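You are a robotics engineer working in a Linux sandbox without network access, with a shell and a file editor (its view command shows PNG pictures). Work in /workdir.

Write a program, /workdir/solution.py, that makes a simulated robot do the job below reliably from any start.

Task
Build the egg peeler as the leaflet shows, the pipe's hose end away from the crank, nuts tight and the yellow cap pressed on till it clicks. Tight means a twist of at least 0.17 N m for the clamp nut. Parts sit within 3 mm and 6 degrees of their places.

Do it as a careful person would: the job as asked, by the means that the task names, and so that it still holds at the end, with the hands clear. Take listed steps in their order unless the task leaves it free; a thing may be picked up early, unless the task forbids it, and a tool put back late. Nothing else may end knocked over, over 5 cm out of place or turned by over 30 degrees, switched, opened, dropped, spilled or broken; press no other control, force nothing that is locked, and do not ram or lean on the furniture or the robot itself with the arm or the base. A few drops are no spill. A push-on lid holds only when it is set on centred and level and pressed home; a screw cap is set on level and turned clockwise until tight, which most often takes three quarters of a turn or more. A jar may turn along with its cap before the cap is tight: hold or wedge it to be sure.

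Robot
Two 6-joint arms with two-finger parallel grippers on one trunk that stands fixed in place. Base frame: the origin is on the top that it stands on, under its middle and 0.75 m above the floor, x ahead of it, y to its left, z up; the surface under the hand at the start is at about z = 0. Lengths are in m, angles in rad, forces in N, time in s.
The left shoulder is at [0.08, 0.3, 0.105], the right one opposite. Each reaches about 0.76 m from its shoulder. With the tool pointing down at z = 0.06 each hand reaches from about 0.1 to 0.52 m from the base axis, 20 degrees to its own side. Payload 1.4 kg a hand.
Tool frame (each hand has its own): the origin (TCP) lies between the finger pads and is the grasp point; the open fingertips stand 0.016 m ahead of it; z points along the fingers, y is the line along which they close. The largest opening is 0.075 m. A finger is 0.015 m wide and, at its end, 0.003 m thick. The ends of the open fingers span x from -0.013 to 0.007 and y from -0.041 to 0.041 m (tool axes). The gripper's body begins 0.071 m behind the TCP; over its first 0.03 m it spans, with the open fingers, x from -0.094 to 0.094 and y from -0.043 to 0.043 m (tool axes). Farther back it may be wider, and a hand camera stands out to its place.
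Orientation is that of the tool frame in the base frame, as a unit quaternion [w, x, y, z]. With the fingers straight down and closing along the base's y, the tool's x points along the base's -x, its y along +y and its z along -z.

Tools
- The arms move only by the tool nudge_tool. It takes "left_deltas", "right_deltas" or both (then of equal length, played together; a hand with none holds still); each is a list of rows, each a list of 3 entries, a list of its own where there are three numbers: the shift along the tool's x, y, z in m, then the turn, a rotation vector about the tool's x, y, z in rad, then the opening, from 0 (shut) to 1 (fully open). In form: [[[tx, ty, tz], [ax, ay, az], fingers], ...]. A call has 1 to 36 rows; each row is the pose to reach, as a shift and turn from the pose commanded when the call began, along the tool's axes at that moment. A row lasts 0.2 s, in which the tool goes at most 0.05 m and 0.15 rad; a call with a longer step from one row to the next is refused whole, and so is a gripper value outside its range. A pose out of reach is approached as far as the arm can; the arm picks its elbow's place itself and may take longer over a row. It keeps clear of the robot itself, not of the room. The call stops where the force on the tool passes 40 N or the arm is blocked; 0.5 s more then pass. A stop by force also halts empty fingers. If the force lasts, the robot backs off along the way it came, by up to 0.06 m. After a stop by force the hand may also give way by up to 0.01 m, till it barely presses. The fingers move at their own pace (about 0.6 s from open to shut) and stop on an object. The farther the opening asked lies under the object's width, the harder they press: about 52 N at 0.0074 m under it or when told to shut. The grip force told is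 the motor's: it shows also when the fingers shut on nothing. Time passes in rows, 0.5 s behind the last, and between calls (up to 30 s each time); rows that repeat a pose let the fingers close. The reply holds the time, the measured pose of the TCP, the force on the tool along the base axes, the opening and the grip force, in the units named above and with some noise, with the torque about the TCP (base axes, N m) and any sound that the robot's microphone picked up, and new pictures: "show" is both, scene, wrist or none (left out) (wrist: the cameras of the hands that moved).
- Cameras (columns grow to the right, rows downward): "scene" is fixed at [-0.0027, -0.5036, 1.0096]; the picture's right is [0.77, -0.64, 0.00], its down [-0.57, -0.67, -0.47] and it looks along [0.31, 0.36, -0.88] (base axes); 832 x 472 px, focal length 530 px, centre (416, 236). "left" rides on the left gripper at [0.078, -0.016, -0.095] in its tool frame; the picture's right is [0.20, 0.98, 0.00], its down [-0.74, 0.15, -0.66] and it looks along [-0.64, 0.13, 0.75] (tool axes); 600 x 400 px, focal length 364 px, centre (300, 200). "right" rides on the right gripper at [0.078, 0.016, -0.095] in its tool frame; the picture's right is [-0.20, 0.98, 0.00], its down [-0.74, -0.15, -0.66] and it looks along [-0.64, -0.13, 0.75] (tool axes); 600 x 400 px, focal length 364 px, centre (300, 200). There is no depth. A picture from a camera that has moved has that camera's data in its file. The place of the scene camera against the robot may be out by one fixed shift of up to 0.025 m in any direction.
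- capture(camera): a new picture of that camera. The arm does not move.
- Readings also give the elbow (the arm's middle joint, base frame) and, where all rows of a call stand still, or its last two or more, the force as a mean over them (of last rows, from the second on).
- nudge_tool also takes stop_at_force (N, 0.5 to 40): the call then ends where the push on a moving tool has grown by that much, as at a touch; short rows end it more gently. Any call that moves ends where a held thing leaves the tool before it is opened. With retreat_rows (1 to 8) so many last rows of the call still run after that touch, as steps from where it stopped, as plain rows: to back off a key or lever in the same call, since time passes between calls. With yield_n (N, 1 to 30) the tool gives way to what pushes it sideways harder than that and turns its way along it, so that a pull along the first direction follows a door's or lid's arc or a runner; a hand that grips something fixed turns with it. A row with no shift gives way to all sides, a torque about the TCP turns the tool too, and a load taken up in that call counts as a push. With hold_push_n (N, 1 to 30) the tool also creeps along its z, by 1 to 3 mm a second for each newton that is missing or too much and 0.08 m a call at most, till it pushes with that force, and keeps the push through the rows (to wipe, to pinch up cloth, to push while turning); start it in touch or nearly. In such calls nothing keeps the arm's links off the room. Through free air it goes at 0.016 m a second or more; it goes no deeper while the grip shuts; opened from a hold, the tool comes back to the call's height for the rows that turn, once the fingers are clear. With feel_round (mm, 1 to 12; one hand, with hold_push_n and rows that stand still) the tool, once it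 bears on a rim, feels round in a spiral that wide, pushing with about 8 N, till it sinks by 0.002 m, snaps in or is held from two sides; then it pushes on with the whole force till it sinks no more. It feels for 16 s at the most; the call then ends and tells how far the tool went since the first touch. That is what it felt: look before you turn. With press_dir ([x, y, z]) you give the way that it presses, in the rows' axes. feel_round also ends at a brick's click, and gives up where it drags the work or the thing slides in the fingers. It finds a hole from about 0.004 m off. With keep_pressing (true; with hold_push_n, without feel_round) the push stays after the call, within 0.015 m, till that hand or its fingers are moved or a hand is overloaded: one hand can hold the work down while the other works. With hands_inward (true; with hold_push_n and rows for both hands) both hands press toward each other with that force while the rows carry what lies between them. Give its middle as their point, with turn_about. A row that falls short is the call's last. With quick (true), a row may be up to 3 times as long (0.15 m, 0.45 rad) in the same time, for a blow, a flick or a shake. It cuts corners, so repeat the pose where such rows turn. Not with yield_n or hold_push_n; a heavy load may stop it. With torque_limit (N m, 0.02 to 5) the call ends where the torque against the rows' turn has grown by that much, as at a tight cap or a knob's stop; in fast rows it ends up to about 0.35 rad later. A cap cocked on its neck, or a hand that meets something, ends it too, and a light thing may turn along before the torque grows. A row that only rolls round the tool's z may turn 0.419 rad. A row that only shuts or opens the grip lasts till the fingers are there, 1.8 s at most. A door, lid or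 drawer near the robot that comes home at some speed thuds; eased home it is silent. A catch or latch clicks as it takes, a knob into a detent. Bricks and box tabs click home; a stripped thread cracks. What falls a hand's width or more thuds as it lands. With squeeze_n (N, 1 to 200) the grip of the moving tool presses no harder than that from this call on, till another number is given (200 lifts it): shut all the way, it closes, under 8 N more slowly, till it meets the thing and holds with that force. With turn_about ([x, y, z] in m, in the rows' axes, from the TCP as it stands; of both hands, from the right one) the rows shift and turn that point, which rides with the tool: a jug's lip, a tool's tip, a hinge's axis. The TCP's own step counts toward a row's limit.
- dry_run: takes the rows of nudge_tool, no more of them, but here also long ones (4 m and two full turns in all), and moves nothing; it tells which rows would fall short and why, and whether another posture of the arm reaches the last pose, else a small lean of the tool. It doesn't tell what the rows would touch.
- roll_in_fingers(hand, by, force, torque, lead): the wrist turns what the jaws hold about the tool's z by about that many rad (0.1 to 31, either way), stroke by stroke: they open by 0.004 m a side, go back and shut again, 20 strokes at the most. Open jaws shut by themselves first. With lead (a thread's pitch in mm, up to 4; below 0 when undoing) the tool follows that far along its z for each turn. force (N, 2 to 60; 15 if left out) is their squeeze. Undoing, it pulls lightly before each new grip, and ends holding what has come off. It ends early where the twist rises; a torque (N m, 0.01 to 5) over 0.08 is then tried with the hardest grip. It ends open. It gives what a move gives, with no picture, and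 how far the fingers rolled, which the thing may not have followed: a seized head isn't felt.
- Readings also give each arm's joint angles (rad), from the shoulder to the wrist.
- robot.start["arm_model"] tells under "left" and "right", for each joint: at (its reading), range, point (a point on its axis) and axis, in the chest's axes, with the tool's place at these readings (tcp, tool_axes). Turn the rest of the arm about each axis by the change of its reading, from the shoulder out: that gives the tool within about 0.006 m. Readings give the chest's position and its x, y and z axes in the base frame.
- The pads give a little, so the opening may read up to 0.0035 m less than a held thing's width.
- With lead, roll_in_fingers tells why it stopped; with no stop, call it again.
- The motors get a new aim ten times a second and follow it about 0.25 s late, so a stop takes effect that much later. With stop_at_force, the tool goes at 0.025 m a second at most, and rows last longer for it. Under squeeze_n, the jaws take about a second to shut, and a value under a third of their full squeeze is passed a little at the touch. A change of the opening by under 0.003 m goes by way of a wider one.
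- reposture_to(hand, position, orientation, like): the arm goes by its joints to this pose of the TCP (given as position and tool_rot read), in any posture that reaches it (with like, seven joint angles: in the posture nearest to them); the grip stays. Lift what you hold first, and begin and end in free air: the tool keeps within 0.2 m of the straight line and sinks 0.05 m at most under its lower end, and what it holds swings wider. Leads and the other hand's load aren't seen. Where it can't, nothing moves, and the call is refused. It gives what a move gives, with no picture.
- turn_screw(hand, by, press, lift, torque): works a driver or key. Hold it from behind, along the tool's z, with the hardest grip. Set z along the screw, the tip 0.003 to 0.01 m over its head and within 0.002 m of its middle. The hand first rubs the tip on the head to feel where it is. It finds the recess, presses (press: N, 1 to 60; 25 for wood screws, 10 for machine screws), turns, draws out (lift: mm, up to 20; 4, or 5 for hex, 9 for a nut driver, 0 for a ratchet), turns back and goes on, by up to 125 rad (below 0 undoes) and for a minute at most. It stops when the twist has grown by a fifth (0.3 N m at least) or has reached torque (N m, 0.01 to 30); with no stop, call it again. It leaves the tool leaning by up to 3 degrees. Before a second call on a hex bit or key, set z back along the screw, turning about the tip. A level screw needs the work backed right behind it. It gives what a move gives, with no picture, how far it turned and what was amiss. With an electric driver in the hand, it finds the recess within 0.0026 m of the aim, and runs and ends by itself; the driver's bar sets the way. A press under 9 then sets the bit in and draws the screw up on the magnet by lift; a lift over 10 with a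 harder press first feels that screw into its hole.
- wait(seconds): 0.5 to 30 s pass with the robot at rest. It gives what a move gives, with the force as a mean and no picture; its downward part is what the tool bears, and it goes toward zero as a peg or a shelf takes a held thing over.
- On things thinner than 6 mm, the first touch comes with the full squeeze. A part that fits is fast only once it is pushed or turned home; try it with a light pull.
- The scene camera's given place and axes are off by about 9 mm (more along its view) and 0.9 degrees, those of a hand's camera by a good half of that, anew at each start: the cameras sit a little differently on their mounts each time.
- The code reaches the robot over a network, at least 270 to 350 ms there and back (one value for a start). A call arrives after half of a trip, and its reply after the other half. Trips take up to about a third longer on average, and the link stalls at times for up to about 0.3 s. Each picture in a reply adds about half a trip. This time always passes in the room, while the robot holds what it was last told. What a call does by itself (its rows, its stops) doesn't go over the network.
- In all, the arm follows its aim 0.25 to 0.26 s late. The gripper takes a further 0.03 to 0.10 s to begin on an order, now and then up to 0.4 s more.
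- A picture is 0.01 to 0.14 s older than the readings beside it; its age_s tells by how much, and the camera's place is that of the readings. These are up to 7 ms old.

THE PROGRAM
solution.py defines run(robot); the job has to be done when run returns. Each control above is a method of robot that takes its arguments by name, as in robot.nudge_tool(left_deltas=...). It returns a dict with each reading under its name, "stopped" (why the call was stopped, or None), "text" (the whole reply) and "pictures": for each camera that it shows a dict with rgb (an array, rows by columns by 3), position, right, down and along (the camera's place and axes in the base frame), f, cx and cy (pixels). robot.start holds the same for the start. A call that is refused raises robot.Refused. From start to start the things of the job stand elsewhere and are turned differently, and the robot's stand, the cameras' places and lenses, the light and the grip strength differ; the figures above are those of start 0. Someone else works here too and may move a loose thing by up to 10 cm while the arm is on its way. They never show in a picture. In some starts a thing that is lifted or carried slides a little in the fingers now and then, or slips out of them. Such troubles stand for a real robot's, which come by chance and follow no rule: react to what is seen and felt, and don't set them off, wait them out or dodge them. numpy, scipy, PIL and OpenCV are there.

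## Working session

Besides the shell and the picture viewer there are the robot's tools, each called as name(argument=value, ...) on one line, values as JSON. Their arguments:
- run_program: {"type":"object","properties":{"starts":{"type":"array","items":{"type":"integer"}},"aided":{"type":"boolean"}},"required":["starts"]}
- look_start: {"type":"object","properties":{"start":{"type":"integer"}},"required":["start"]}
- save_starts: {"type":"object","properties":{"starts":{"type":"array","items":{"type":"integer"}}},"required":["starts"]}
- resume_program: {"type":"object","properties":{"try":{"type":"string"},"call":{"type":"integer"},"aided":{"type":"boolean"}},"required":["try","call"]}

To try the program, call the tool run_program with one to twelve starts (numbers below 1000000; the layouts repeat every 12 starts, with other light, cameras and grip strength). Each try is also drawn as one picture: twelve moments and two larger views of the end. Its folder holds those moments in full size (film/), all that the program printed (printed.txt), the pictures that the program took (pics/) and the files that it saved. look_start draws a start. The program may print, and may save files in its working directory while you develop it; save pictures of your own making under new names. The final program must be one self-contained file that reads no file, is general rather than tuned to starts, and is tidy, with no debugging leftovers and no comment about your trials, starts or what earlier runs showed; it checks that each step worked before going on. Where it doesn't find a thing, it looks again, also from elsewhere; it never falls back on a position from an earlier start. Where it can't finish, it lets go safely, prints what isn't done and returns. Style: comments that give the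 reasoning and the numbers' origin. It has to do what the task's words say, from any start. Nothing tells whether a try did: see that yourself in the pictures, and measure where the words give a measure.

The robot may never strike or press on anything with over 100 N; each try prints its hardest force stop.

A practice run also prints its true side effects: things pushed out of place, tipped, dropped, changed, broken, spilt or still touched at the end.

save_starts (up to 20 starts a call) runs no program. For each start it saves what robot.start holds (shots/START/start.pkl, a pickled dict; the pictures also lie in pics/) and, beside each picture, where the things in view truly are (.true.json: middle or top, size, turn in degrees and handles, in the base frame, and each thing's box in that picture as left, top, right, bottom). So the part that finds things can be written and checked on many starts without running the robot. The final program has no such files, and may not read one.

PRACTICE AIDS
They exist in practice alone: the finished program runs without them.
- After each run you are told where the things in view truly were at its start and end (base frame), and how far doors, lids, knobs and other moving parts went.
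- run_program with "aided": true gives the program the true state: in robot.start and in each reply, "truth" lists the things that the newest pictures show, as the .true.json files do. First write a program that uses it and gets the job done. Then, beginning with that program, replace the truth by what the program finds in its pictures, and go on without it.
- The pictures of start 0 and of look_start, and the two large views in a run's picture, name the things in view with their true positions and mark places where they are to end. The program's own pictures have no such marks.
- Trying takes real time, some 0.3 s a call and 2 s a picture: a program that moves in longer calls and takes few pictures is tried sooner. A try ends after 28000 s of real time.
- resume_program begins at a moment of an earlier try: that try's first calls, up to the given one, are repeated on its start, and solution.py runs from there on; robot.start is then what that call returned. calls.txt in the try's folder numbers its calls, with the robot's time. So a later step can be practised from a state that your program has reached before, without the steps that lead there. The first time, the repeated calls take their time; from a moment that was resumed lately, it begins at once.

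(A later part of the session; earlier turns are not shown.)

```bash
cd /workdir; cat src/h_motion.py src/j_hands.py
```

```text
# ---------------------------------------------------------------- moving the arms

class Trouble(Exception):
    """A step did not work out; the job looks again and decides what to do about it."""


class Missing(Trouble):
    """A thing is not where it was thought to be."""

    def __init__(self, thing):
        super().__init__(f"the {thing.kind.name} is not where it was")
        self.thing = thing


class Awkward(Trouble):
    """No grasp has been found that gets a thing to its seat."""

    def __init__(self, thing):
        super().__init__(f"no hand can take the {thing.kind.name}")
        self.thing = thing


ROW_SHIFT, ROW_TURN, MOST_ROWS = 0.047, 0.142, 36  # just inside the limits of nudge_tool
LIFTED = np.array([0, -0.25, 1.55, 1.35, 0, 0])  # a posture with the hand high over everything


def strides(tools):
    """The lengths of the steps along a path of poses, in rows at full speed."""
    moved = np.linalg.norm(np.diff(tools[..., :3, 3], axis=-2), axis=-1)
    cosine = ((tools[..., 1:, :3, :3] * tools[..., :-1, :3, :3]).sum((-1, -2)) - 1) / 2
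    return np.maximum(moved / ROW_SHIFT, np.arccos(np.clip(cosine, -1, 1)) / ROW_TURN)


def through(postures, n):
    """A path with n steps from each posture (along the second last axis) to the next."""
    legs = np.linspace(postures[..., :-1, :], postures[..., 1:, :], n, endpoint=False, axis=-2)
    return np.concatenate([legs.reshape(*postures.shape[:-2], -1, 6), postures[..., -1:, :]], axis=-2)


def straight(A, B, n=12):
    step = gap_between(B, A)
    return np.array([nudged(A, s * step) for s in np.linspace(0, 1, n + 1)])


def paced(hand, path, pace, rows=None):
    """Rows along a path of postures that start and end gently and peak at `pace` of full speed."""
    along = np.r_[0, np.cumsum(strides(tool_pose(hand, path)) + 1e-9)]
    rows = rows or int(1.45 * along[-1] / pace) + 2
    speed = np.r_[np.sin(np.pi * (np.arange(rows) + 0.5) / rows) ** 0.75, 0]  # a last row to come to rest
    at = along[-1] * np.cumsum(speed) / speed.sum()
    return tool_pose(hand, np.transpose([np.interp(at, along, angles) for angles in path.T]))


def ways_up(q):
    """Postures over q, from q itself to ones that clear everything. An arm that points far
    inward may also have to swing forward, as drawing it back brings the hand to the mast."""
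    high = LIFTED + q * [1, 0, 0, 0, 0, 1]
    ways = [(0, 0, 0), (0, 0.1, 0), (0, 0.22, 0), (0, 0.4, 0), (0.2, 0.08, 0), (0.5, 0.1, 0), (1, 0, 0)]
    ways += [(0, 0.15, 0.15), (0, 0.25, 0.4), (0, 0.45, 0.3)] * bool(abs(q[0]) > 1)
    return np.array([q + share * (high - q) - [ahead * np.sign(q[0]), back, 0, 0, 0, 0] for share, back, ahead in ways])


def deltas(rows):
    """The arguments that tell the robot to take each arm through its poses."""
    return {arm.hand + "_deltas": [[T[:3, 3].tolist(), rotvec(T[:3, :3]).tolist(), arm.opening]
                                   for T in inv(arm.aim) @ poses] for arm, poses in rows.items()}


class Rig:
    """The robot's controls. Poses handed to it are true poses; see Arm."""

    def __init__(self, robot):
        self.robot = robot
        self.arms = [Arm(hand, robot.start) for hand in HANDS]
        self.stopped = ""  # why the last move was cut short
        self.heard = ""  # the sounds since this was last emptied

    def nudge(self, **arguments):
        try:
            reply = self.robot.nudge_tool(**arguments)
        except self.robot.Refused as refusal:
            raise Trouble(f"a move was refused: {refusal}") from None
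        for arm in self.arms:
            arm.read(reply)
        self.pictures = reply.get("pictures")
        self.heard += reply.get("heard") or ""
        return reply

    def play(self, rows, show="none", **options):
        """Run rows, given per arm as poses in the motors' terms; tell whether all went through."""
        length = max(len(poses) for poses in rows.values())
        for first in range(0, length, MOST_ROWS):
            part = {arm: poses[np.minimum(np.arange(first, min(first + MOST_ROWS, length)), len(poses) - 1)]
                    for arm, poses in rows.items()}
            reply = self.nudge(show=show, **deltas(part), **options)
            short = [arm for arm in rows if any(key.startswith(arm.hand + " hand out of reach") for key in reply)]
            self.stopped = reply["stopped"] or "out of reach" * bool(short)
            for arm, poses in part.items():
                arm.aim = poses[-1]
                if reply["stopped"] or arm in short:  # then the robot aims at about where it is
                    arm.aim, arm.unsure = arm.reading, True
            if self.stopped:
                return False
        return True

    def can_reach(self, arm, q):
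        """Whether the robot would let the arm go on to this posture; it has limits of its own."""
        path = tool_pose(arm.hand, np.linspace(joint_angles(arm.hand, arm.aim), q, 7)[1:])
        return "fall short" not in self.robot.dry_run(**deltas({arm: path}))["text"]

    def renew_aim(self, arm):
        """Make the robot's aim the one that is counted with here. Only for free air, and for
        postures from which the robot has no cause to change to another."""
        x, y, z, w = Rotation.from_matrix(arm.aim[:3, :3]).as_quat().tolist()
        try:
            arm.read(self.robot.reposture_to(hand=arm.hand, position=arm.aim[:3, 3].tolist(),
                                             orientation=[w, x, y, z], like=arm.motors))
        except self.robot.Refused:
            return
        arm.unsure = False

    def led(self, arm, tools, keep):
        """Postures for a path that begins at the tool, and ends with a share of the lead that the
        aim has over it. Of that lead, the part that bears the load lasts; friction's is chance."""
        path = arm.joints_for(tools)
        if joint_room(path[1:]).min() < -0.02:
            arm.setbacks.append(tools[-1])
            raise Trouble("a pose is out of reach")
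        return path + np.linspace(1, keep, len(path))[:, None] * (joint_angles(arm.hand, arm.aim) - path[0])

    def glide(self, arm, T, pace=0.3, keep=0.5, **options):
        return self.play({arm: paced(arm.hand, self.led(arm, straight(arm.tool, T), keep), pace)}, **options)

    def relax(self, arm):
        """Bring the aim back to the hand, so that it presses on nothing."""
        self.play({arm: paced(arm.hand, np.array([joint_angles(arm.hand, arm.aim), arm.joints]), 0.3)})

    def settle(self, arm, T, within):
        """Reach T closely: the joints' friction leaves each move about a millimetre off."""
        for _ in range(4):
            off = gap_between(T, arm.tool)
            if np.linalg.norm(off[:3]) < within and np.linalg.norm(off[3:]) < 12 * within:
                return
            if not self.glide(arm, T) or np.linalg.norm(arm.force) > 12:
                break
        if np.linalg.norm(gap_between(T, arm.tool)[:3]) > 3.5 * MM:
            note("   settle", gap_between(T, arm.tool) * U, arm.joints * 10, arm.force, arm.torque * 10, self.stopped[:90])
            arm.setbacks.append(T)
            raise Trouble("the hand does not get where it should")

    def route(self, arm, goal, relief):
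        """The cheapest of some ways through the air, by its length and by how close it passes."""
        start = joint_angles(arm.hand, arm.aim)
        paths = through(np.array([[start, a, b, goal] for a in ways_up(start) for b in ways_up(goal)]), 12)
        paths = paths[joint_room(paths[:, 2:-2]).min(1) > min(0.01, joint_room(start), joint_room(goal)) - 1e-6]
        tools = arm.true_tool(paths)
        steps = strides(tools)
        load = arm.load_points()
        near, wide = (clearance(relief, tools, arm.gap, widen, load) for widen in (1, 9))
        allowed = np.minimum(near[:, [0, -1]].min(1, keepdims=True), 0) - 1.5 * MM
        low = np.minimum(wide, tools[..., 2, 3] - 0.06)  # small things may lie where none is known
        risk = np.clip(0.025 - low, 0, 0.04) + 2 * np.maximum(crowding(arm.hand, paths), 0)
        cost = (steps * (1 + 150 * (risk[:, 1:] + risk[:, :-1]))).sum(1) + 1e4 * (near < allowed).any(1)
        if cost.min() >= 1e4:
            arm.setbacks.append(arm.true_tool(goal))
            raise Trouble("there is no clear way")
        return paths[cost.argmin()]

    def travel(self, goals):
        """Move arms through the air; each has a goal posture and a relief to keep clear of."""
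        rows = {arm: paced(arm.hand, self.route(arm, *goal), 0.75 if arm.load else 0.95)
                for arm, goal in goals.items()}
        if not self.play(rows):
            for arm, (q, _) in goals.items():
                arm.setbacks.append(arm.true_tool(q))
            raise Trouble("a move was cut short: " + self.stopped)
        for arm, (q, _) in goals.items():
            if arm.unsure and arm.ease(q) > 0.03:
                self.renew_aim(arm)

    def grip(self, arm, gap):
        arm.opening = float(np.clip(gap / FULL_GAP, 0, 1))
        self.play({arm: arm.aim[None]})

    def looks(self, arms):
        self.play({arm: arm.aim[None] for arm in arms}, show="wrist")
        return [View(self.pictures[arm.hand], arm, arm.joints, arm.gap) for arm in arms]

    def look(self, arm):
        return self.looks([arm])[0]


# ---------------------------------------------------------------- the leaflet

class Step:
    """A kind of part goes on a seat (mm, in the frame). It first meets what guides it `entry` mm
    higher, and is let go at `release`; by its own weight it comes to lie at `rest`."""

    def __init__(self, kind, place, entry, release=0, rest=0):
        self.kind, self.seat = kind, shift(*np.array(place) * MM)
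        self.entry, self.release, self.rest = entry * MM, release * MM, rest * MM


MIDDLE = sum(PIERS) / 2
STAGES = [[Step(PAN, (MIDDLE, 0, 30), 66)],
          [Step(BLOCK, (x, 0, 63), 50) for x in PIERS],
          [Step(DRIVE, (MIDDLE, -ROLLER_Y, 62.5), 18)],
          [Step(IDLER, (MIDDLE, ROLLER_Y, 62.5), 18, 11)],  # no finger fits between the rollers
          [Step(CLAMP, (x, 0, 96), 24) for x in PIERS],
          [Step(NUT, (x, y * STUD_Y, 93), 14, 6, 6) for x in PIERS for y in BOTH],  # it rests on the thread
          [Step(GUARD, (MIDDLE, y * GUARD_Y, 81.3), 22) for y in BOTH],
          [Step(SPACER, (*SPINDLE_XY, 61), 58)],
          [Step(WHEEL, (*SPINDLE_XY, 84), 32)],
          [Step(CAP, (*SPINDLE_XY, 104), 10, 2.3, 2.3)],  # it rests on its catch
          [Step(PIPE, (MIDDLE, 0, 132), 14)]]


# ---------------------------------------------------------------- taking parts and putting them down

# The fingers come square to a part with 4.5 mm to spare on each side; at a cost, with less.
# Where they can't get square to it they come at a slant, and tip it into line as they close.
Approach = namedtuple("Approach", "slant spare cost")
APPROACHES = [Approach(shift(z=8 * MM) @ turn(EX, angle * DEG) @ shift(z=-8 * MM), spare * MM, cost) for angle, spare, cost
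              in ((0, 9, 0), (0, 4.5, 2), (-14, 15, 2.5), (14, 15, 2.5), (-26, 20, 4), (26, 20, 4))]

# One carry of a part: `grasp` is the tool's pose in the part's frame, and `stop` the place on
# the table where it is to be put down for another grasp, or None if it goes to its seat.
Carry = namedtuple("Carry", "cost arm grasp approach width stop")
REGRASP_COST = 3.5


def leaning_poses(kind, T):
    """Poses in which a part leans by 24 degrees on its lower edge, and falls back to T when let
    go (the spacer, the tallest, tips over at 40). So a part that lies on its side can be stood
    up without tilting the hand by 45 degrees, at which its body would meet the table."""
    found = []
    for angle in np.arange(0, 360, 45) * DEG:
        U = nudged(T, np.r_[0, 0, 0, 24 * DEG * np.cos(angle), 24 * DEG * np.sin(angle), 0])
        found.append(shift(z=apply(T, kind.shape.corners)[:, 2].min() - apply(U, kind.shape.corners)[:, 2].min()) @ U)
    return found


class Hands(Lookout):

    def taking_costs(self, kind, T, reliefs, approach=APPROACHES[0]):
        """[arm, grasp, symmetry], for a part that lies at T."""
        tools, gaps = GRASPS[kind].tools @ approach.slant, GRASPS[kind].width + approach.spare
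        return approach.cost + np.array([grasp_costs(arm, T, tools, gaps, relief, 0.012)
                                         for arm, relief in zip(self.arms, reliefs)])

    def seating_costs(self, arm, step, tools, widths, relief, lenient=False):
        goal, rise = self.scene.frame.pose @ shift(z=step.release) @ step.seat, step.entry - step.release + 5 * MM
        return 1.5 * grasp_costs(arm, goal, tools, widths + 4 * MM, relief, rise, lenient)

    def stops(self, kind, relief, rest):
        """Poses, well spread, in which a part can rest free on the table or on a tray: most of them
        within easy reach of both arms, and some of each alone."""
        poses = headings_of(kind, rest, 0.2 * kind.radius)
        reach = np.array([np.linalg.norm(CELLS - BASE[hand], axis=1) for hand in HANDS])
        cramped = np.maximum(0.22 - reach.min(0), 0) + np.maximum(0.19 - np.linalg.norm(CELLS, axis=1), 0)
        wishes = [np.abs(reach.max(0) - 0.37)] * max(3, 14 // len(poses)) + list(np.abs(reach - 0.3) + 0.1 * reach[::-1])
        found = []
        for T in poses:
            X = CELLS[:, None] + apply(T, thinned(kind.shape.edges, 120)[:, :3])
            ground = relief.under(X).min(1)
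            free = (relief.under(X, 14).max(1) < ground + 0.5 * MM) & (ground < 9 * MM)
            for wish in wishes:
                if free.any():
                    k = np.where(free, wish + 2 * cramped, np.inf).argmin()
                    found.append(shift(*CELLS[k, :2], ground[k]) @ T)
                    free &= np.linalg.norm(CELLS - CELLS[k], axis=1) > 0.07
        return found

    def detours(self, thing):
        """Stops for a thing, and for each the number of the one in whose pose it comes to rest."""
        kind, relief = thing.kind, self.relief(None, [thing])
        stops = self.stops(kind, relief, kind.rests[0])
        ends = list(range(len(stops)))
        if thing.pose[2, 2] < 0.5:
            for end in ends[:3]:
                leaning = leaning_poses(kind, stops[end])
                stops, ends = stops + leaning, ends + [end] * len(leaning)
            stops += self.stops(kind, relief, kind.rest_like(thing.pose))[::2]
            ends += range(len(ends), len(stops))
        return stops, ends

    def plan(self, thing, step, detours=True):
        """The first carry of the cheapest way to get a thing to its seat. Where no grasp suits
        both ends, that way leads over one or two stops on the table."""
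        grasps, reliefs = GRASPS[thing.kind], [self.relief(arm, [thing]) for arm in self.arms]
        onward = np.array([self.seating_costs(arm, step, grasps.tools, grasps.width, relief).min(1)
                           for arm, relief in zip(self.arms, reliefs)])
        take = self.taking_costs(thing.kind, thing.pose, reliefs)[None]
        if (take[0].min(2) + onward).min() > onward.min() + 3:
            take = np.array([self.taking_costs(thing.kind, thing.pose, reliefs, way) for way in APPROACHES])
        first = take.min((0, 3)) + grasps.cost
        stops, via = [], np.zeros(onward.shape, int)
        if detours and (first + onward).min() > first.min() + REGRASP_COST + (grasps.cost + onward).min() + 1:
            stops, ends = self.detours(thing)
            there = np.array([self.taking_costs(thing.kind, T, reliefs).min(2) for T in stops])
            for _ in range(2 * bool(stops)):
                from_stop = REGRASP_COST + (there[ends] + grasps.cost + onward).min((1, 2))
                ways = np.concatenate([onward[None], there + from_stop[:, None, None]])
                via, onward = np.where(ways.argmin(0) > 0, ways.argmin(0), via), ways.min(0)
        a, k = np.unravel_index((first + onward).argmin(), first.shape)
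        way, symmetry = np.unravel_index(take[:, a, k].argmin(), take[:, a, k].shape)
        return Carry(first[a, k] + onward[a, k], self.arms[a], grasps.tools[k, symmetry] @ APPROACHES[way].slant,
                     APPROACHES[way], grasps.width[k], [None, *stops][via[a, k]])

    def over(self, arm, T, height):
        """The posture that has the tool so much over T. What the wrist can't keep upright of
        that height is made by leaning the whole arm back."""
        for share in (1, 0.75, 0.5, 0.25, 0):
            q = arm.joints_for(shift(z=share * height) @ T)
            if arm.ease(q) > 0.03:
                break
        return q - [0, (1 - share) * height / np.linalg.norm((T[:3, 3] - BASE[arm.hand])[:2]), 0, 0, 0, 0]

    def rise(self, arm, height):
        path = through(np.array([arm.joints, self.over(arm, arm.tool, height / 2), self.over(arm, arm.tool, height)]), 4)
        return self.play({arm: paced(arm.hand, path, 0.3)})

    def descend(self, arm, T):
        self.settle(arm, arm.true_tool(self.over(arm, T, 0.02)), 1.8 * MM)
        self.glide(arm, T)
        self.settle(arm, T, 1.4 * MM)

    def sink(self, arm, T, stride):
        """Go straight down toward T by strides, till the hand is there or something holds it up;
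        tell which. The arm gives by about 1 mm a newton, so a stride also bounds the push."""
        for _ in range(20):
            height = arm.tool[2, 3] - T[2, 3]
            last = height < stride + MM
            self.glide(arm, T if last else shift(z=height - stride) @ T, 0.12, keep=0)
            left = arm.tool[2, 3] - T[2, 3]
            if last or self.stopped or height - left < stride / 3:
                break
        return left < 3.5 * MM

    def refit(self, view, thing, reach):
        hiders = self.scene.hiders(view, thing.pose, thing.kind.radius, [thing] + self.scene.of(TRAY))
        matches = [rate(view, thing.kind, T, hiders, (6, 4, 2.5, 1.5, 0.8), leeway(6, 2, 4, 8))
                   for T in (thing.pose, slid(view, thing.shape, thing.pose, reach, hiders))]
        return max(matches, key=lambda match: match.score)

    def inspect(self, thing, arm, reach):
        """Bring a thing's pose up to date from where the hand is."""
        match = self.refit(self.look(arm), thing, reach)
        note(" see", thing.kind.name, arm.hand, match.score, match.share, gap_between(match.pose, thing.pose) * U)
        if match.score < 0.33:
            raise Missing(thing)
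        thing.pose = match.pose

    def approach(self, thing, step):
        """Hover over a thing, and settle on a carry that the robot can make."""
        arm = None
        for _ in range(14):
            carry = self.plan(thing, step)
            if not np.isfinite(carry.cost):
                break
            T = thing.pose @ carry.grasp
            if carry.arm is not arm:
                arm = carry.arm
                arm.opening = 1.0
                self.go(arm, self.over(arm, T, 0.075))
                self.inspect(thing, arm, 0.015)
            elif crowding(arm.hand, arm.joints_for(T)) < -0.03 or self.can_reach(arm, arm.joints_for(T)):
                return carry
            else:
                arm.setbacks.append(T)
        raise Awkward(thing)

    def pick(self, thing, step):
        carry = self.approach(thing, step)
        arm = carry.arm
        note("PICK", thing.kind.name, arm.hand, carry.cost, thing.place / MM, carry.grasp[:3, 3] / MM, (thing.pose @ carry.grasp)[:3, 2] * 10, carry.stop is not None and carry.stop[:3, 3] / MM)
        self.go(arm, self.over(arm, thing.pose @ carry.grasp, 0.03))
        before = thing.pose
        self.inspect(thing, arm, 0.004)
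        thing.pose = thing.kind.nearest(thing.pose, before)
        T = thing.pose @ carry.grasp
        arm.opening = min((carry.width + carry.approach.spare) / FULL_GAP, 1)
        self.descend(arm, T)
        self.grip(arm, 0)
        note(" gap", arm.gap / MM, carry.width / MM, "off", gap_between(arm.tool, T) * U)
        if not (arm.grips and -2 * MM < carry.width - arm.gap < 4 * MM):  # the pads give by up to 3.5 mm
            arm.setbacks.append(T)
            self.let_go(arm)
            raise Trouble(f"the fingers missed the {thing.kind.name}")
        arm.load, arm.width, arm.taken_at, thing.held = thing, arm.gap, arm.tool, True
        arm.hold = inv(arm.tool) @ T @ carry.approach.slant @ inv(carry.grasp)
        self.lift_clear(arm)
        return carry

    def lift_clear(self, arm):
        """Go straight up till the hand and its load are off all pegs, studs and slots."""
        sunk = -clearance(self.relief(), arm.tool[None], arm.gap, 2, arm.load_points())[0]
        self.rise(arm, np.clip(sunk + 0.012, 0.028, 0.09))

    def let_go(self, arm):
        """Open a little and go up."""
        self.relax(arm)
        self.grip(arm, arm.gap + 0.006)
        if arm.load:
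            arm.load.pose, arm.load.held, arm.load = arm.tool @ arm.hold, False, None
        self.rise(arm, 0.04)

    def fit_load(self, view):
        """Find the held part in the picture. The pads centre it and set it square to them, but
        it may have slid down between them, and pivoted about the line on which they close."""
        arm = view.arm
        if not arm.grips:
            raise Trouble(f"the {arm.load.kind.name} has slipped out")
        axes = np.kron(np.eye(2), view.tool[:3, :3])
        pivot = 4 if arm.load.kind.radius > 0.03 else 1.5  # a small part has no lever to be turned by
        prior = axes @ np.diag(1 / np.r_[np.array([3, 0.4, 2]) * MM, np.array([1.5, pivot, 1.5]) * DEG] ** 2) @ axes.T
        hiders = self.scene.hiders(view, view.tool @ arm.hold, arm.load.kind.radius, self.scene.of(TRAY))
        down = -view.tool[2, :3] * [1, 0, 1]
        best = best_worth = None
        for drop, angle in itertools.product(np.arange(0, 31, 5) * MM, np.array([0, -9, 9, -19, 19, -30, 30]) * DEG):
            T = view.tool @ turn(EY, angle) @ shift(*drop * down) @ arm.hold
            match = fit(view, arm.load.shape, T, prior, (9, 6, 4, 2.5, 1.5, 0.8), hiders)
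            worth = match.score * ramp(match.share, 0.05, 0.2) - 0.07 * bool(drop) - 0.12 * bool(angle)
            if best is None:
                best, best_worth = match, match.score
            elif worth > best_worth:
                best, best_worth = match, worth
            if best_worth > 0.5:
                break
        hold = arm.load.kind.nearest(inv(view.tool) @ best.pose, arm.hold)
        note("  load", best.score, best.share, gap_between(hold, arm.hold) * U)
        if best.score > 0.3:
            arm.hold = hold

    def set_down(self, arm, stop):
        """Stand the load on the table: at that stop, or else where it suits the way it is held."""
        thing, relief = arm.load, self.relief(arm)
        for height in (0.05, 0.014):
            T = self.cheapest(arm, [stop], relief)
            if T is None:
                T = self.cheapest(arm, self.detours(thing)[0], relief)
            if T is None:
                return self.put_back(arm)
            stop = T @ arm.hold
            self.go(arm, self.over(arm, T, height))
            self.fit_load(self.look(arm))
        T = thing.kind.nearest(stop, arm.tool @ arm.hold) @ inv(arm.hold)
        self.settle(arm, shift(z=8 * MM) @ T, 2.5 * MM)
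        self.sink(arm, shift(z=-2.5 * MM) @ T, 6 * MM)
        note("SET", thing.kind.name, stop[:3, 3] / MM, gap_between(arm.tool, T) * U, self.stopped[:60])
        self.let_go(arm)
        thing.pose = self.scene.at_rest(thing.kind, stop)

    def put_back(self, arm):
        """Lower a load that sits askew in the fingers where it came from, till it touches."""
        note("PUT BACK")
        self.go(arm, self.over(arm, arm.taken_at, 0.06))
        self.sink(arm, arm.taken_at, 7 * MM)
        self.let_go(arm)

    def cheapest(self, arm, places, relief):
        """The best tool pose that has the load at one of the places, if there is any."""
        tools = (GRASPS[arm.load.kind].symmetries @ inv(arm.hold))[None]
        options = [(cost, T @ tool) for T in places for cost, tool in
                   zip(grasp_costs(arm, T, tools, np.array([arm.width + 6 * MM]), relief, 0.015, True)[0], tools[0])]
        cost, T = min(options, key=lambda option: option[0], default=(np.inf, None))
        return T if np.isfinite(cost) else None
```

```bash
cd /workdir; cat src/k_fit.py src/l_job.py
```

```text
# ---------------------------------------------------------------- fitting parts to the frame

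class Fitter(Hands):

    def seat_pose(self, step, height):
        return self.scene.frame.pose @ shift(z=height) @ step.seat

    def seating(self, arm, step):
        """The best tool pose for putting the load, as it is held now, on its seat."""
        tools = (GRASPS[step.kind].symmetries @ inv(arm.hold))[None]
        cost = self.seating_costs(arm, step, tools, np.array([arm.width]), self.relief(arm), True)[0]
        tools = self.seat_pose(step, 0) @ tools[0]
        if not np.isfinite(cost.min()):
            arm.setbacks += [T for T in tools[::1 + len(tools) // 12] if T[2, 2] < -0.3]
            raise Trouble(f"the {step.kind.name} can't be fitted as it is held")
        return tools[np.argmin(cost + 0.5 * np.linalg.norm(tools[:, :3, :3] - arm.tool[:3, :3], axis=(1, 2)))]

    def onto(self, arm, step, height):
        """The tool pose that has the load so much over its seat, turned no more than it must be."""
        return step.kind.nearest(self.seat_pose(step, height), arm.tool @ arm.hold) @ inv(arm.hold)

    def off_seat(self, step, T, height):
        """How far a part at T is from being so much over its seat: a shift and a turn."""
        return gap_between(T, step.kind.nearest(self.seat_pose(step, height), T))

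    def clear_view(self, view):
        """That view if it shows enough of the frame past the load, else one from a little aside."""
        arm, whole, relief = view.arm, self.scene.assembly(), self.relief(view.arm)

        def worth(q):
            imagined = copy.copy(view)
            imagined.joints = q
            imagined.refresh()
            return min(imagined.edges_of(whole, self.scene.frame.pose, arm.held(imagined), 300)[1], 0.4)

        if worth(view.joints) > 0.22:
            return view
        options = [(0.0, view.joints)]
        for far, angle in itertools.product((0.05, 0.09, 0.14), np.arange(0, 360, 45) * DEG):
            q = self.over(arm, shift(far * np.cos(angle), far * np.sin(angle)) @ view.tool, 0.015)
            if arm.ease(q) > 0.03 and crowding(arm.hand, q) < -0.01 \
                    and clearance(relief, arm.true_tool(q[None]), arm.gap, 6, arm.load_points()) > 0.012:
                options.append((worth(q) - 1.5 * far, q))
        self.go(arm, max(options, key=lambda option: option[0])[1])
        return self.look(arm)

    def bring(self, arm, step):
        """Carry the load to just over its seat; tell how well the frame's place is known there."""
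        self.go(arm, self.over(arm, shift(z=step.entry) @ self.seating(arm, step), 0.035))
        view = self.look(arm)
        self.fit_load(view)
        known = self.place_frame(self.clear_view(view))
        self.go(arm, arm.joints_for(shift(z=step.entry + 5 * MM) @ self.seating(arm, step)))
        return known

    def line_up(self, arm, step, known):
        """Hold the load 3 mm over its entry, within the millimetre of play that the parts have."""
        for _ in range(3):
            view = self.look(arm)
            self.fit_load(view)
            before, known = self.scene.frame.pose, self.fit_frame(view, known)
            self.settle(arm, self.onto(arm, step, step.entry + 3 * MM), 1.2 * MM)
            note("  off", self.off_seat(step, arm.tool @ arm.hold, step.entry + 3 * MM) * U)
            if FRAME.apart(self.scene.frame.pose, before) < 1.2 * MM:
                break

    def lower(self, arm, step):
        """Lower the load, most gently where it enters, and tell whether it went all the way. Where
        its seat is to bear it, the hand aims 2 mm deeper."""
        end = step.release - 2 * MM * (step.release == step.rest)
        stages = [(step.entry - 14 * MM, 6 * MM), (end, 12 * MM)] if step.entry - end > 20 * MM else [(end, 6 * MM)]
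        for height, stride in stages:
            if self.off_seat(step, arm.tool @ arm.hold, height)[2] > 0 \
                    and not self.sink(arm, self.onto(arm, step, height), stride):
                break
        note(" down", self.off_seat(step, arm.tool @ arm.hold, step.release) * U, arm.force, self.stopped[:60])
        self.fit_load(self.look(arm))
        off = self.off_seat(step, arm.tool @ arm.hold, step.release)
        return np.linalg.norm(off[:2]) < 3 * MM and off[2] < 4 * MM and np.linalg.norm(off[3:]) < 4 * DEG

    def wriggle(self, arm, step, radius):
        """Rub a load that has caught round in a spiral, pushing with about 3 N, and turn it to and
        fro by as much as moves its ends that far. It trails the aim by some 2 mm."""
        middle = self.onto(arm, step, self.off_seat(step, arm.tool @ arm.hold, 0)[2] - 3.5 * MM) @ arm.hold
        share, angle = np.sin(np.linspace(0.2, 3.1, 34)), np.arange(34) * 0.75
        twist = 0.5 * radius / max(step.kind.radius, 0.05) * np.sin(0.37 * angle)
        path = [nudged(middle, s * np.array([radius * np.cos(a), radius * np.sin(a), 0, 0, 0, t])) @ inv(arm.hold)
                for s, a, t in zip(share, angle, twist)]
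        self.glide(arm, path[0], keep=0)
        self.play({arm: tool_pose(arm.hand, arm.joints_for(np.array(path)))})
        note(" wriggled", self.off_seat(step, arm.tool @ arm.hold, step.release) * U, arm.force, self.stopped[:60])

    def insert(self, arm, step):
        for radius in (3.5 * MM, 4.5 * MM, 5.5 * MM):
            self.line_up(arm, step, self.bring(arm, step))
            for _ in range(2):
                if self.lower(arm, step):
                    return
                if np.linalg.norm(self.off_seat(step, arm.tool @ arm.hold, 0)[3:]) > 6 * DEG:
                    break
                self.wriggle(arm, step, radius)
            else:
                if self.lower(arm, step):
                    return
            self.relax(arm)
            self.rise(arm, step.entry + 0.012 - self.off_seat(step, arm.tool @ arm.hold, 0)[2])
        arm.setbacks.append(self.onto(arm, step, 0))
        raise Trouble(f"the {step.kind.name} does not go onto its seat")

    def see_on_seat(self, view, thing, step, expected):
        """Find a part that has been let go at its seat, or has stuck on the way down to it."""
        hiders = self.scene.hiders(view, self.seat_pose(step, 0), thing.kind.radius, [thing] + self.scene.of(TRAY))
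        best = None
        for height in [expected, *np.arange(0, step.entry + 5 * MM, 5 * MM)]:
            match = rate(view, thing.kind, self.seat_pose(step, height), hiders, (5, 3, 1.5, 0.8), leeway(1, 3, 2, 2))
            if best is None or match.score > best.score + 0.08:
                best = match
            if best.score > 0.6:
                break
        note(" seated", thing.kind.name, best.score, best.share, self.off_seat(step, best.pose, expected) * U)
        return best

    def check_seat(self, arm, thing, step):
        """Count a part as fitted if it is seen within the task's 3 mm and well within 6 degrees."""
        thing.pose = self.seat_pose(step, step.rest)
        for _ in range(2):
            view = self.look(arm)
            self.place_frame(view)
            match = self.see_on_seat(view, thing, step, step.rest)
            off = self.off_seat(step, match.pose, step.rest)
            if match.score > 0.33 and np.linalg.norm(off[:3]) < 3 * MM and np.linalg.norm(off[3:]) < 4 * DEG:
                thing.seat, thing.pose = shift(z=step.rest) @ step.seat, self.seat_pose(step, step.rest)
                return
            self.rise(arm, 0.03)
        if match.score < 0.33:
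            raise Missing(thing)
        thing.pose = match.pose
        raise Trouble(f"the {thing.kind.name} is not down on its seat")

    def plan_strokes(self, nut, step):
        """The arm, and the tool poses over the nut's seat, of the longest easy clockwise stroke.
        The hand stays 2.5 mm high, so that the pads cover the nut all along its 6 mm of thread."""
        leans = turns(1, np.pi + np.arange(-50, 51, 5) * DEG) @ shift(PAD_MIDDLE, 0, -11 * MM)
        tools = shift(z=2.5 * MM) @ turns(2, -np.arange(0, 2 * np.pi, STROKE_STEP)) @ leans[:, None]
        best = (0,)
        for arm in self.arms:
            cost = np.tile(grasp_costs(arm, self.seat_pose(step, 0), tools, np.full(len(tools), NUT_OPENING),
                                       self.relief(arm, [nut]), 0.004), 2)
            for n in range(4, 20):
                worst = sliding_window_view(cost, n, axis=1).max(-1)
                k, first = np.unravel_index(worst.argmin(), worst.shape)
                worth = (n - 1) / (2.5 + worst[k, first])
                if worth > best[0]:
                    best = worth, arm, tools[k, np.arange(first, first + n) % tools.shape[1]]
        if len(best) == 1:
            raise Trouble("no hand can turn the nut")
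        return best[1:]

    def stroke(self, arm, tools):
        """Turn the nut through these poses or till it resists, open and go back; tell how far
        it went, and whether its twist stopped it."""
        self.settle(arm, tools[0], 1.8 * MM)
        start, path = arm.tool, arm.joints_for(tools)
        path += joint_angles(arm.hand, arm.aim) - arm.joints
        rows = np.linspace(0, len(path) - 1, int(strides(tools).sum() / 0.93) + 2)
        ahead = [np.interp(rows, np.arange(len(path)), angles) for angles in path.T]
        arm.opening = 0.0
        self.play({arm: np.array([arm.aim, *tool_pose(arm.hand, np.transpose(ahead))[1:]])}, torque_limit=NUT_TWIST)
        turned, stopped = -gap_between(arm.tool, start)[5], self.stopped
        note("   stroke", turned / DEG, gap_between(arm.tool, start)[:3] / MM, arm.gap / MM, arm.torque[2], stopped[:70])
        if not arm.grips or (stopped and "torque" not in stopped):
            raise Trouble("the fingers came off the nut")
        arm.opening = NUT_OPENING / FULL_GAP
        back = path[max(int(turned / STROKE_STEP - 0.5), 0)::-1]
        self.play({arm: np.array([arm.aim, *paced(arm.hand, np.r_[[joint_angles(arm.hand, arm.aim)], back], 2.4)])},
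                  quick=True)
        return turned, bool(stopped)

    def tighten(self, nut, step):
        arm, tools = self.plan_strokes(nut, step)
        note("TURN", arm.hand, len(tools) * 7.5 - 7.5, (self.seat_pose(step, 0) @ tools[0])[:3, 2] * 10, tools[0][:3, 3] / MM)
        arm.opening = NUT_OPENING / FULL_GAP
        self.go(arm, self.over(arm, self.seat_pose(step, 0) @ tools[len(tools) // 2], 0.03))
        self.place_frame(self.look(arm))
        tools = self.seat_pose(step, 0) @ tools
        self.go(arm, self.over(arm, tools[0], 0.022))
        self.descend(arm, tools[0])
        total, held_fast = 0.0, 0
        while held_fast < 2:  # the second stroke in a row that the twist stops has to stop at once
            if total > 11 * 2 * np.pi or (QUICK and total > QUICK):
                if QUICK:
                    return self.rise(arm, 0.04)
                raise Trouble("the nut turns without getting tight")
            turned, resisted = self.stroke(arm, tools)
            total += turned + 5 * DEG
            held_fast = resisted * (held_fast + 1 if turned < 15 * DEG else 1)
        self.rise(arm, 0.04)
        nut.seat = step.seat
        view = self.look(arm)
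        self.place_frame(view)
        match = self.see_on_seat(view, nut, step, 0)
        note("TIGHT", total / 2 / np.pi)
        if match.score < 0.33 or self.off_seat(step, match.pose, 0)[2] > 2.5 * MM:
            raise Trouble("the nut resists before it is down")

    def press_home(self, cap, step):
        """Press on the middle of the cap with the shut fingers, 3 N more each time, till it clicks."""
        grasps, relief = GRASPS[CAP], self.relief()
        tips = FINGER[1].corners[:2] * [1, 0, 1]
        tools = grasps.tools[:, :24].copy()
        lowest = tips[(tools[..., 2, :3] @ tips.T).argmin(-1)]
        tools[..., :3, 3] = [0, 0, 5 * MM] - (tools[..., :3, :3] @ lowest[..., None])[..., 0]
        above = self.seat_pose(step, step.rest + 6 * MM)
        costs = np.array([grasp_costs(arm, above, tools, 0 * grasps.width, relief, 0.015)
                          + 0.2 * np.linalg.norm(above[:3, :3] @ tools[..., :3, :3] - arm.tool[:3, :3], axis=(2, 3))
                          for arm in self.arms])
        if not np.isfinite(costs.min()):
            raise Trouble("no hand can press the cap")
        a, k, spin = np.unravel_index(costs.argmin(), costs.shape)
        arm = self.arms[a]
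        arm.opening = 0.0
        self.go(arm, self.over(arm, above @ tools[k, spin], 0.02))
        self.place_frame(self.look(arm))
        self.settle(arm, self.seat_pose(step, step.rest + 3 * MM) @ tools[k, spin], 1.2 * MM)
        for depth in np.arange(4, 41, 3) * MM:
            if "snap" in self.heard or "click" in self.heard \
                    or not self.glide(arm, self.seat_pose(step, step.rest - depth) @ tools[k, spin], keep=0):
                break
            note("  press", arm.force, gap_between(arm.tool, self.seat_pose(step, 0) @ tools[k, spin]) * U, self.heard)
        self.relax(arm)
        self.rise(arm, 0.04)
        if "snap" not in self.heard and "click" not in self.heard:
            raise Trouble("the cap has not clicked")


STROKE_STEP = 7.5 * DEG
NUT_OPENING = 0.029  # 3 mm to spare on each side of a nut
NUT_TWIST = 0.32  # the task's 0.17 N m, and up to 0.1 N m that the wrist's friction adds to the reading
QUICK = 0


# ---------------------------------------------------------------- the job

class Job(Fitter):

    def __init__(self, robot):
        super().__init__(robot)
        self.placed = {}  # the part that is on each step's seat
        self.done = set()

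    def choose(self, steps):
        """Of the parts and seats that are left of one stage, the pair to begin with."""
        kind = steps[0].kind
        if not self.scene.loose(kind):
            self.seek(kind, [])
        things = self.scene.loose(kind)
        if not things:
            raise Trouble(f"no {kind.name} is to be seen")
        if len(things) == len(steps) == 1:
            return things[0], steps[0]
        costs = np.minimum([[self.plan(thing, step, False).cost for step in steps] for thing in things], 15)
        i, j = min(zip(*linear_sum_assignment(costs)), key=lambda pair: costs[pair])
        return things[i], steps[j]

    def advance(self, steps):
        """Do one of these steps, or bring a part nearer to its seat."""
        step = next((step for step in steps if step in self.placed), None)
        if step is None:
            thing, step = self.choose(steps)
            carry = self.pick(thing, step)
            if carry.stop is not None:
                return self.set_down(carry.arm, carry.stop)
            self.heard = ""
            self.insert(carry.arm, step)
            self.let_go(carry.arm)
            self.check_seat(carry.arm, thing, step)
            self.placed[step] = thing
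        thing = self.placed[step]
        if step.kind is NUT:
            self.tighten(thing, step)
        elif step.kind is CAP:
            self.press_home(thing, step)
        thing.seat, thing.pose = step.seat, self.seat_pose(step, 0)
        self.done.add(step)

    def free_hands(self):
        """Take each hand off whatever it is at. A load that has slipped out is returned, with the
        way that it was carried."""
        lost = []
        for arm in self.arms:
            if arm.load and not arm.grips:
                lost.append((arm.load, np.linspace(arm.load.place, (arm.tool @ arm.hold)[:3, 3], 8)))
                arm.load = None
            if not arm.load and arm.opening == 0:
                self.let_go(arm)
            elif clearance(self.relief(), arm.tool[None], arm.gap, 4, arm.load_points()) < 0.012:
                self.relax(arm)
                self.lift_clear(arm)
        return lost

    def recover(self, trouble):
        """Get back to empty hands and a true picture of the table."""
        lost = self.free_hands()
        thing = getattr(trouble, "thing", None)
        if thing is self.scene.frame:
            self.seek_frame()
        elif thing is not None and thing in self.scene.things:
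            lost.append((thing, [thing.place]))
            if isinstance(trouble, Missing):
                self.scene.mirages.append(thing)
        for thing, _ in lost:
            self.scene.things.remove(thing)
        for arm in self.arms:
            if arm.load:
                self.fit_load(self.look(arm))
                self.set_down(arm, arm.load.pose)
        for thing, places in lost:
            self.seek(thing.kind, places)

    def build(self, steps):
        """Do one stage of the leaflet, taking up again whatever goes wrong."""
        trouble = None
        for _ in range(8 + 4 * len(steps)):
            try:
                if trouble:
                    self.recover(trouble)
                    trouble = None
                self.advance([step for step in steps if step not in self.done])
            except Trouble as new:
                note("TROUBLE", new)
                trouble = new
            if self.done.issuperset(steps):
                return
        raise trouble or Trouble(f"the {steps[0].kind.name} can't be brought to its seat")

    def stand_clear(self):
        self.free_hands()
        for arm in self.arms:
            if arm.load:
                self.put_back(arm)
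        self.park(self.arms)


def run(robot):
    job = Job(robot)
    try:
        job.survey()
        for steps in STAGES:
            job.build(steps)
    except Trouble as trouble:
        left = [step.kind.name for steps in STAGES for step in steps if step not in job.done]
        print(f"Gave up, as {trouble}. Not done: {', '.join(left)}.")
    try:
        job.stand_clear()
    except Trouble as trouble:
        print(f"The hands are not clear: {trouble}.")
```

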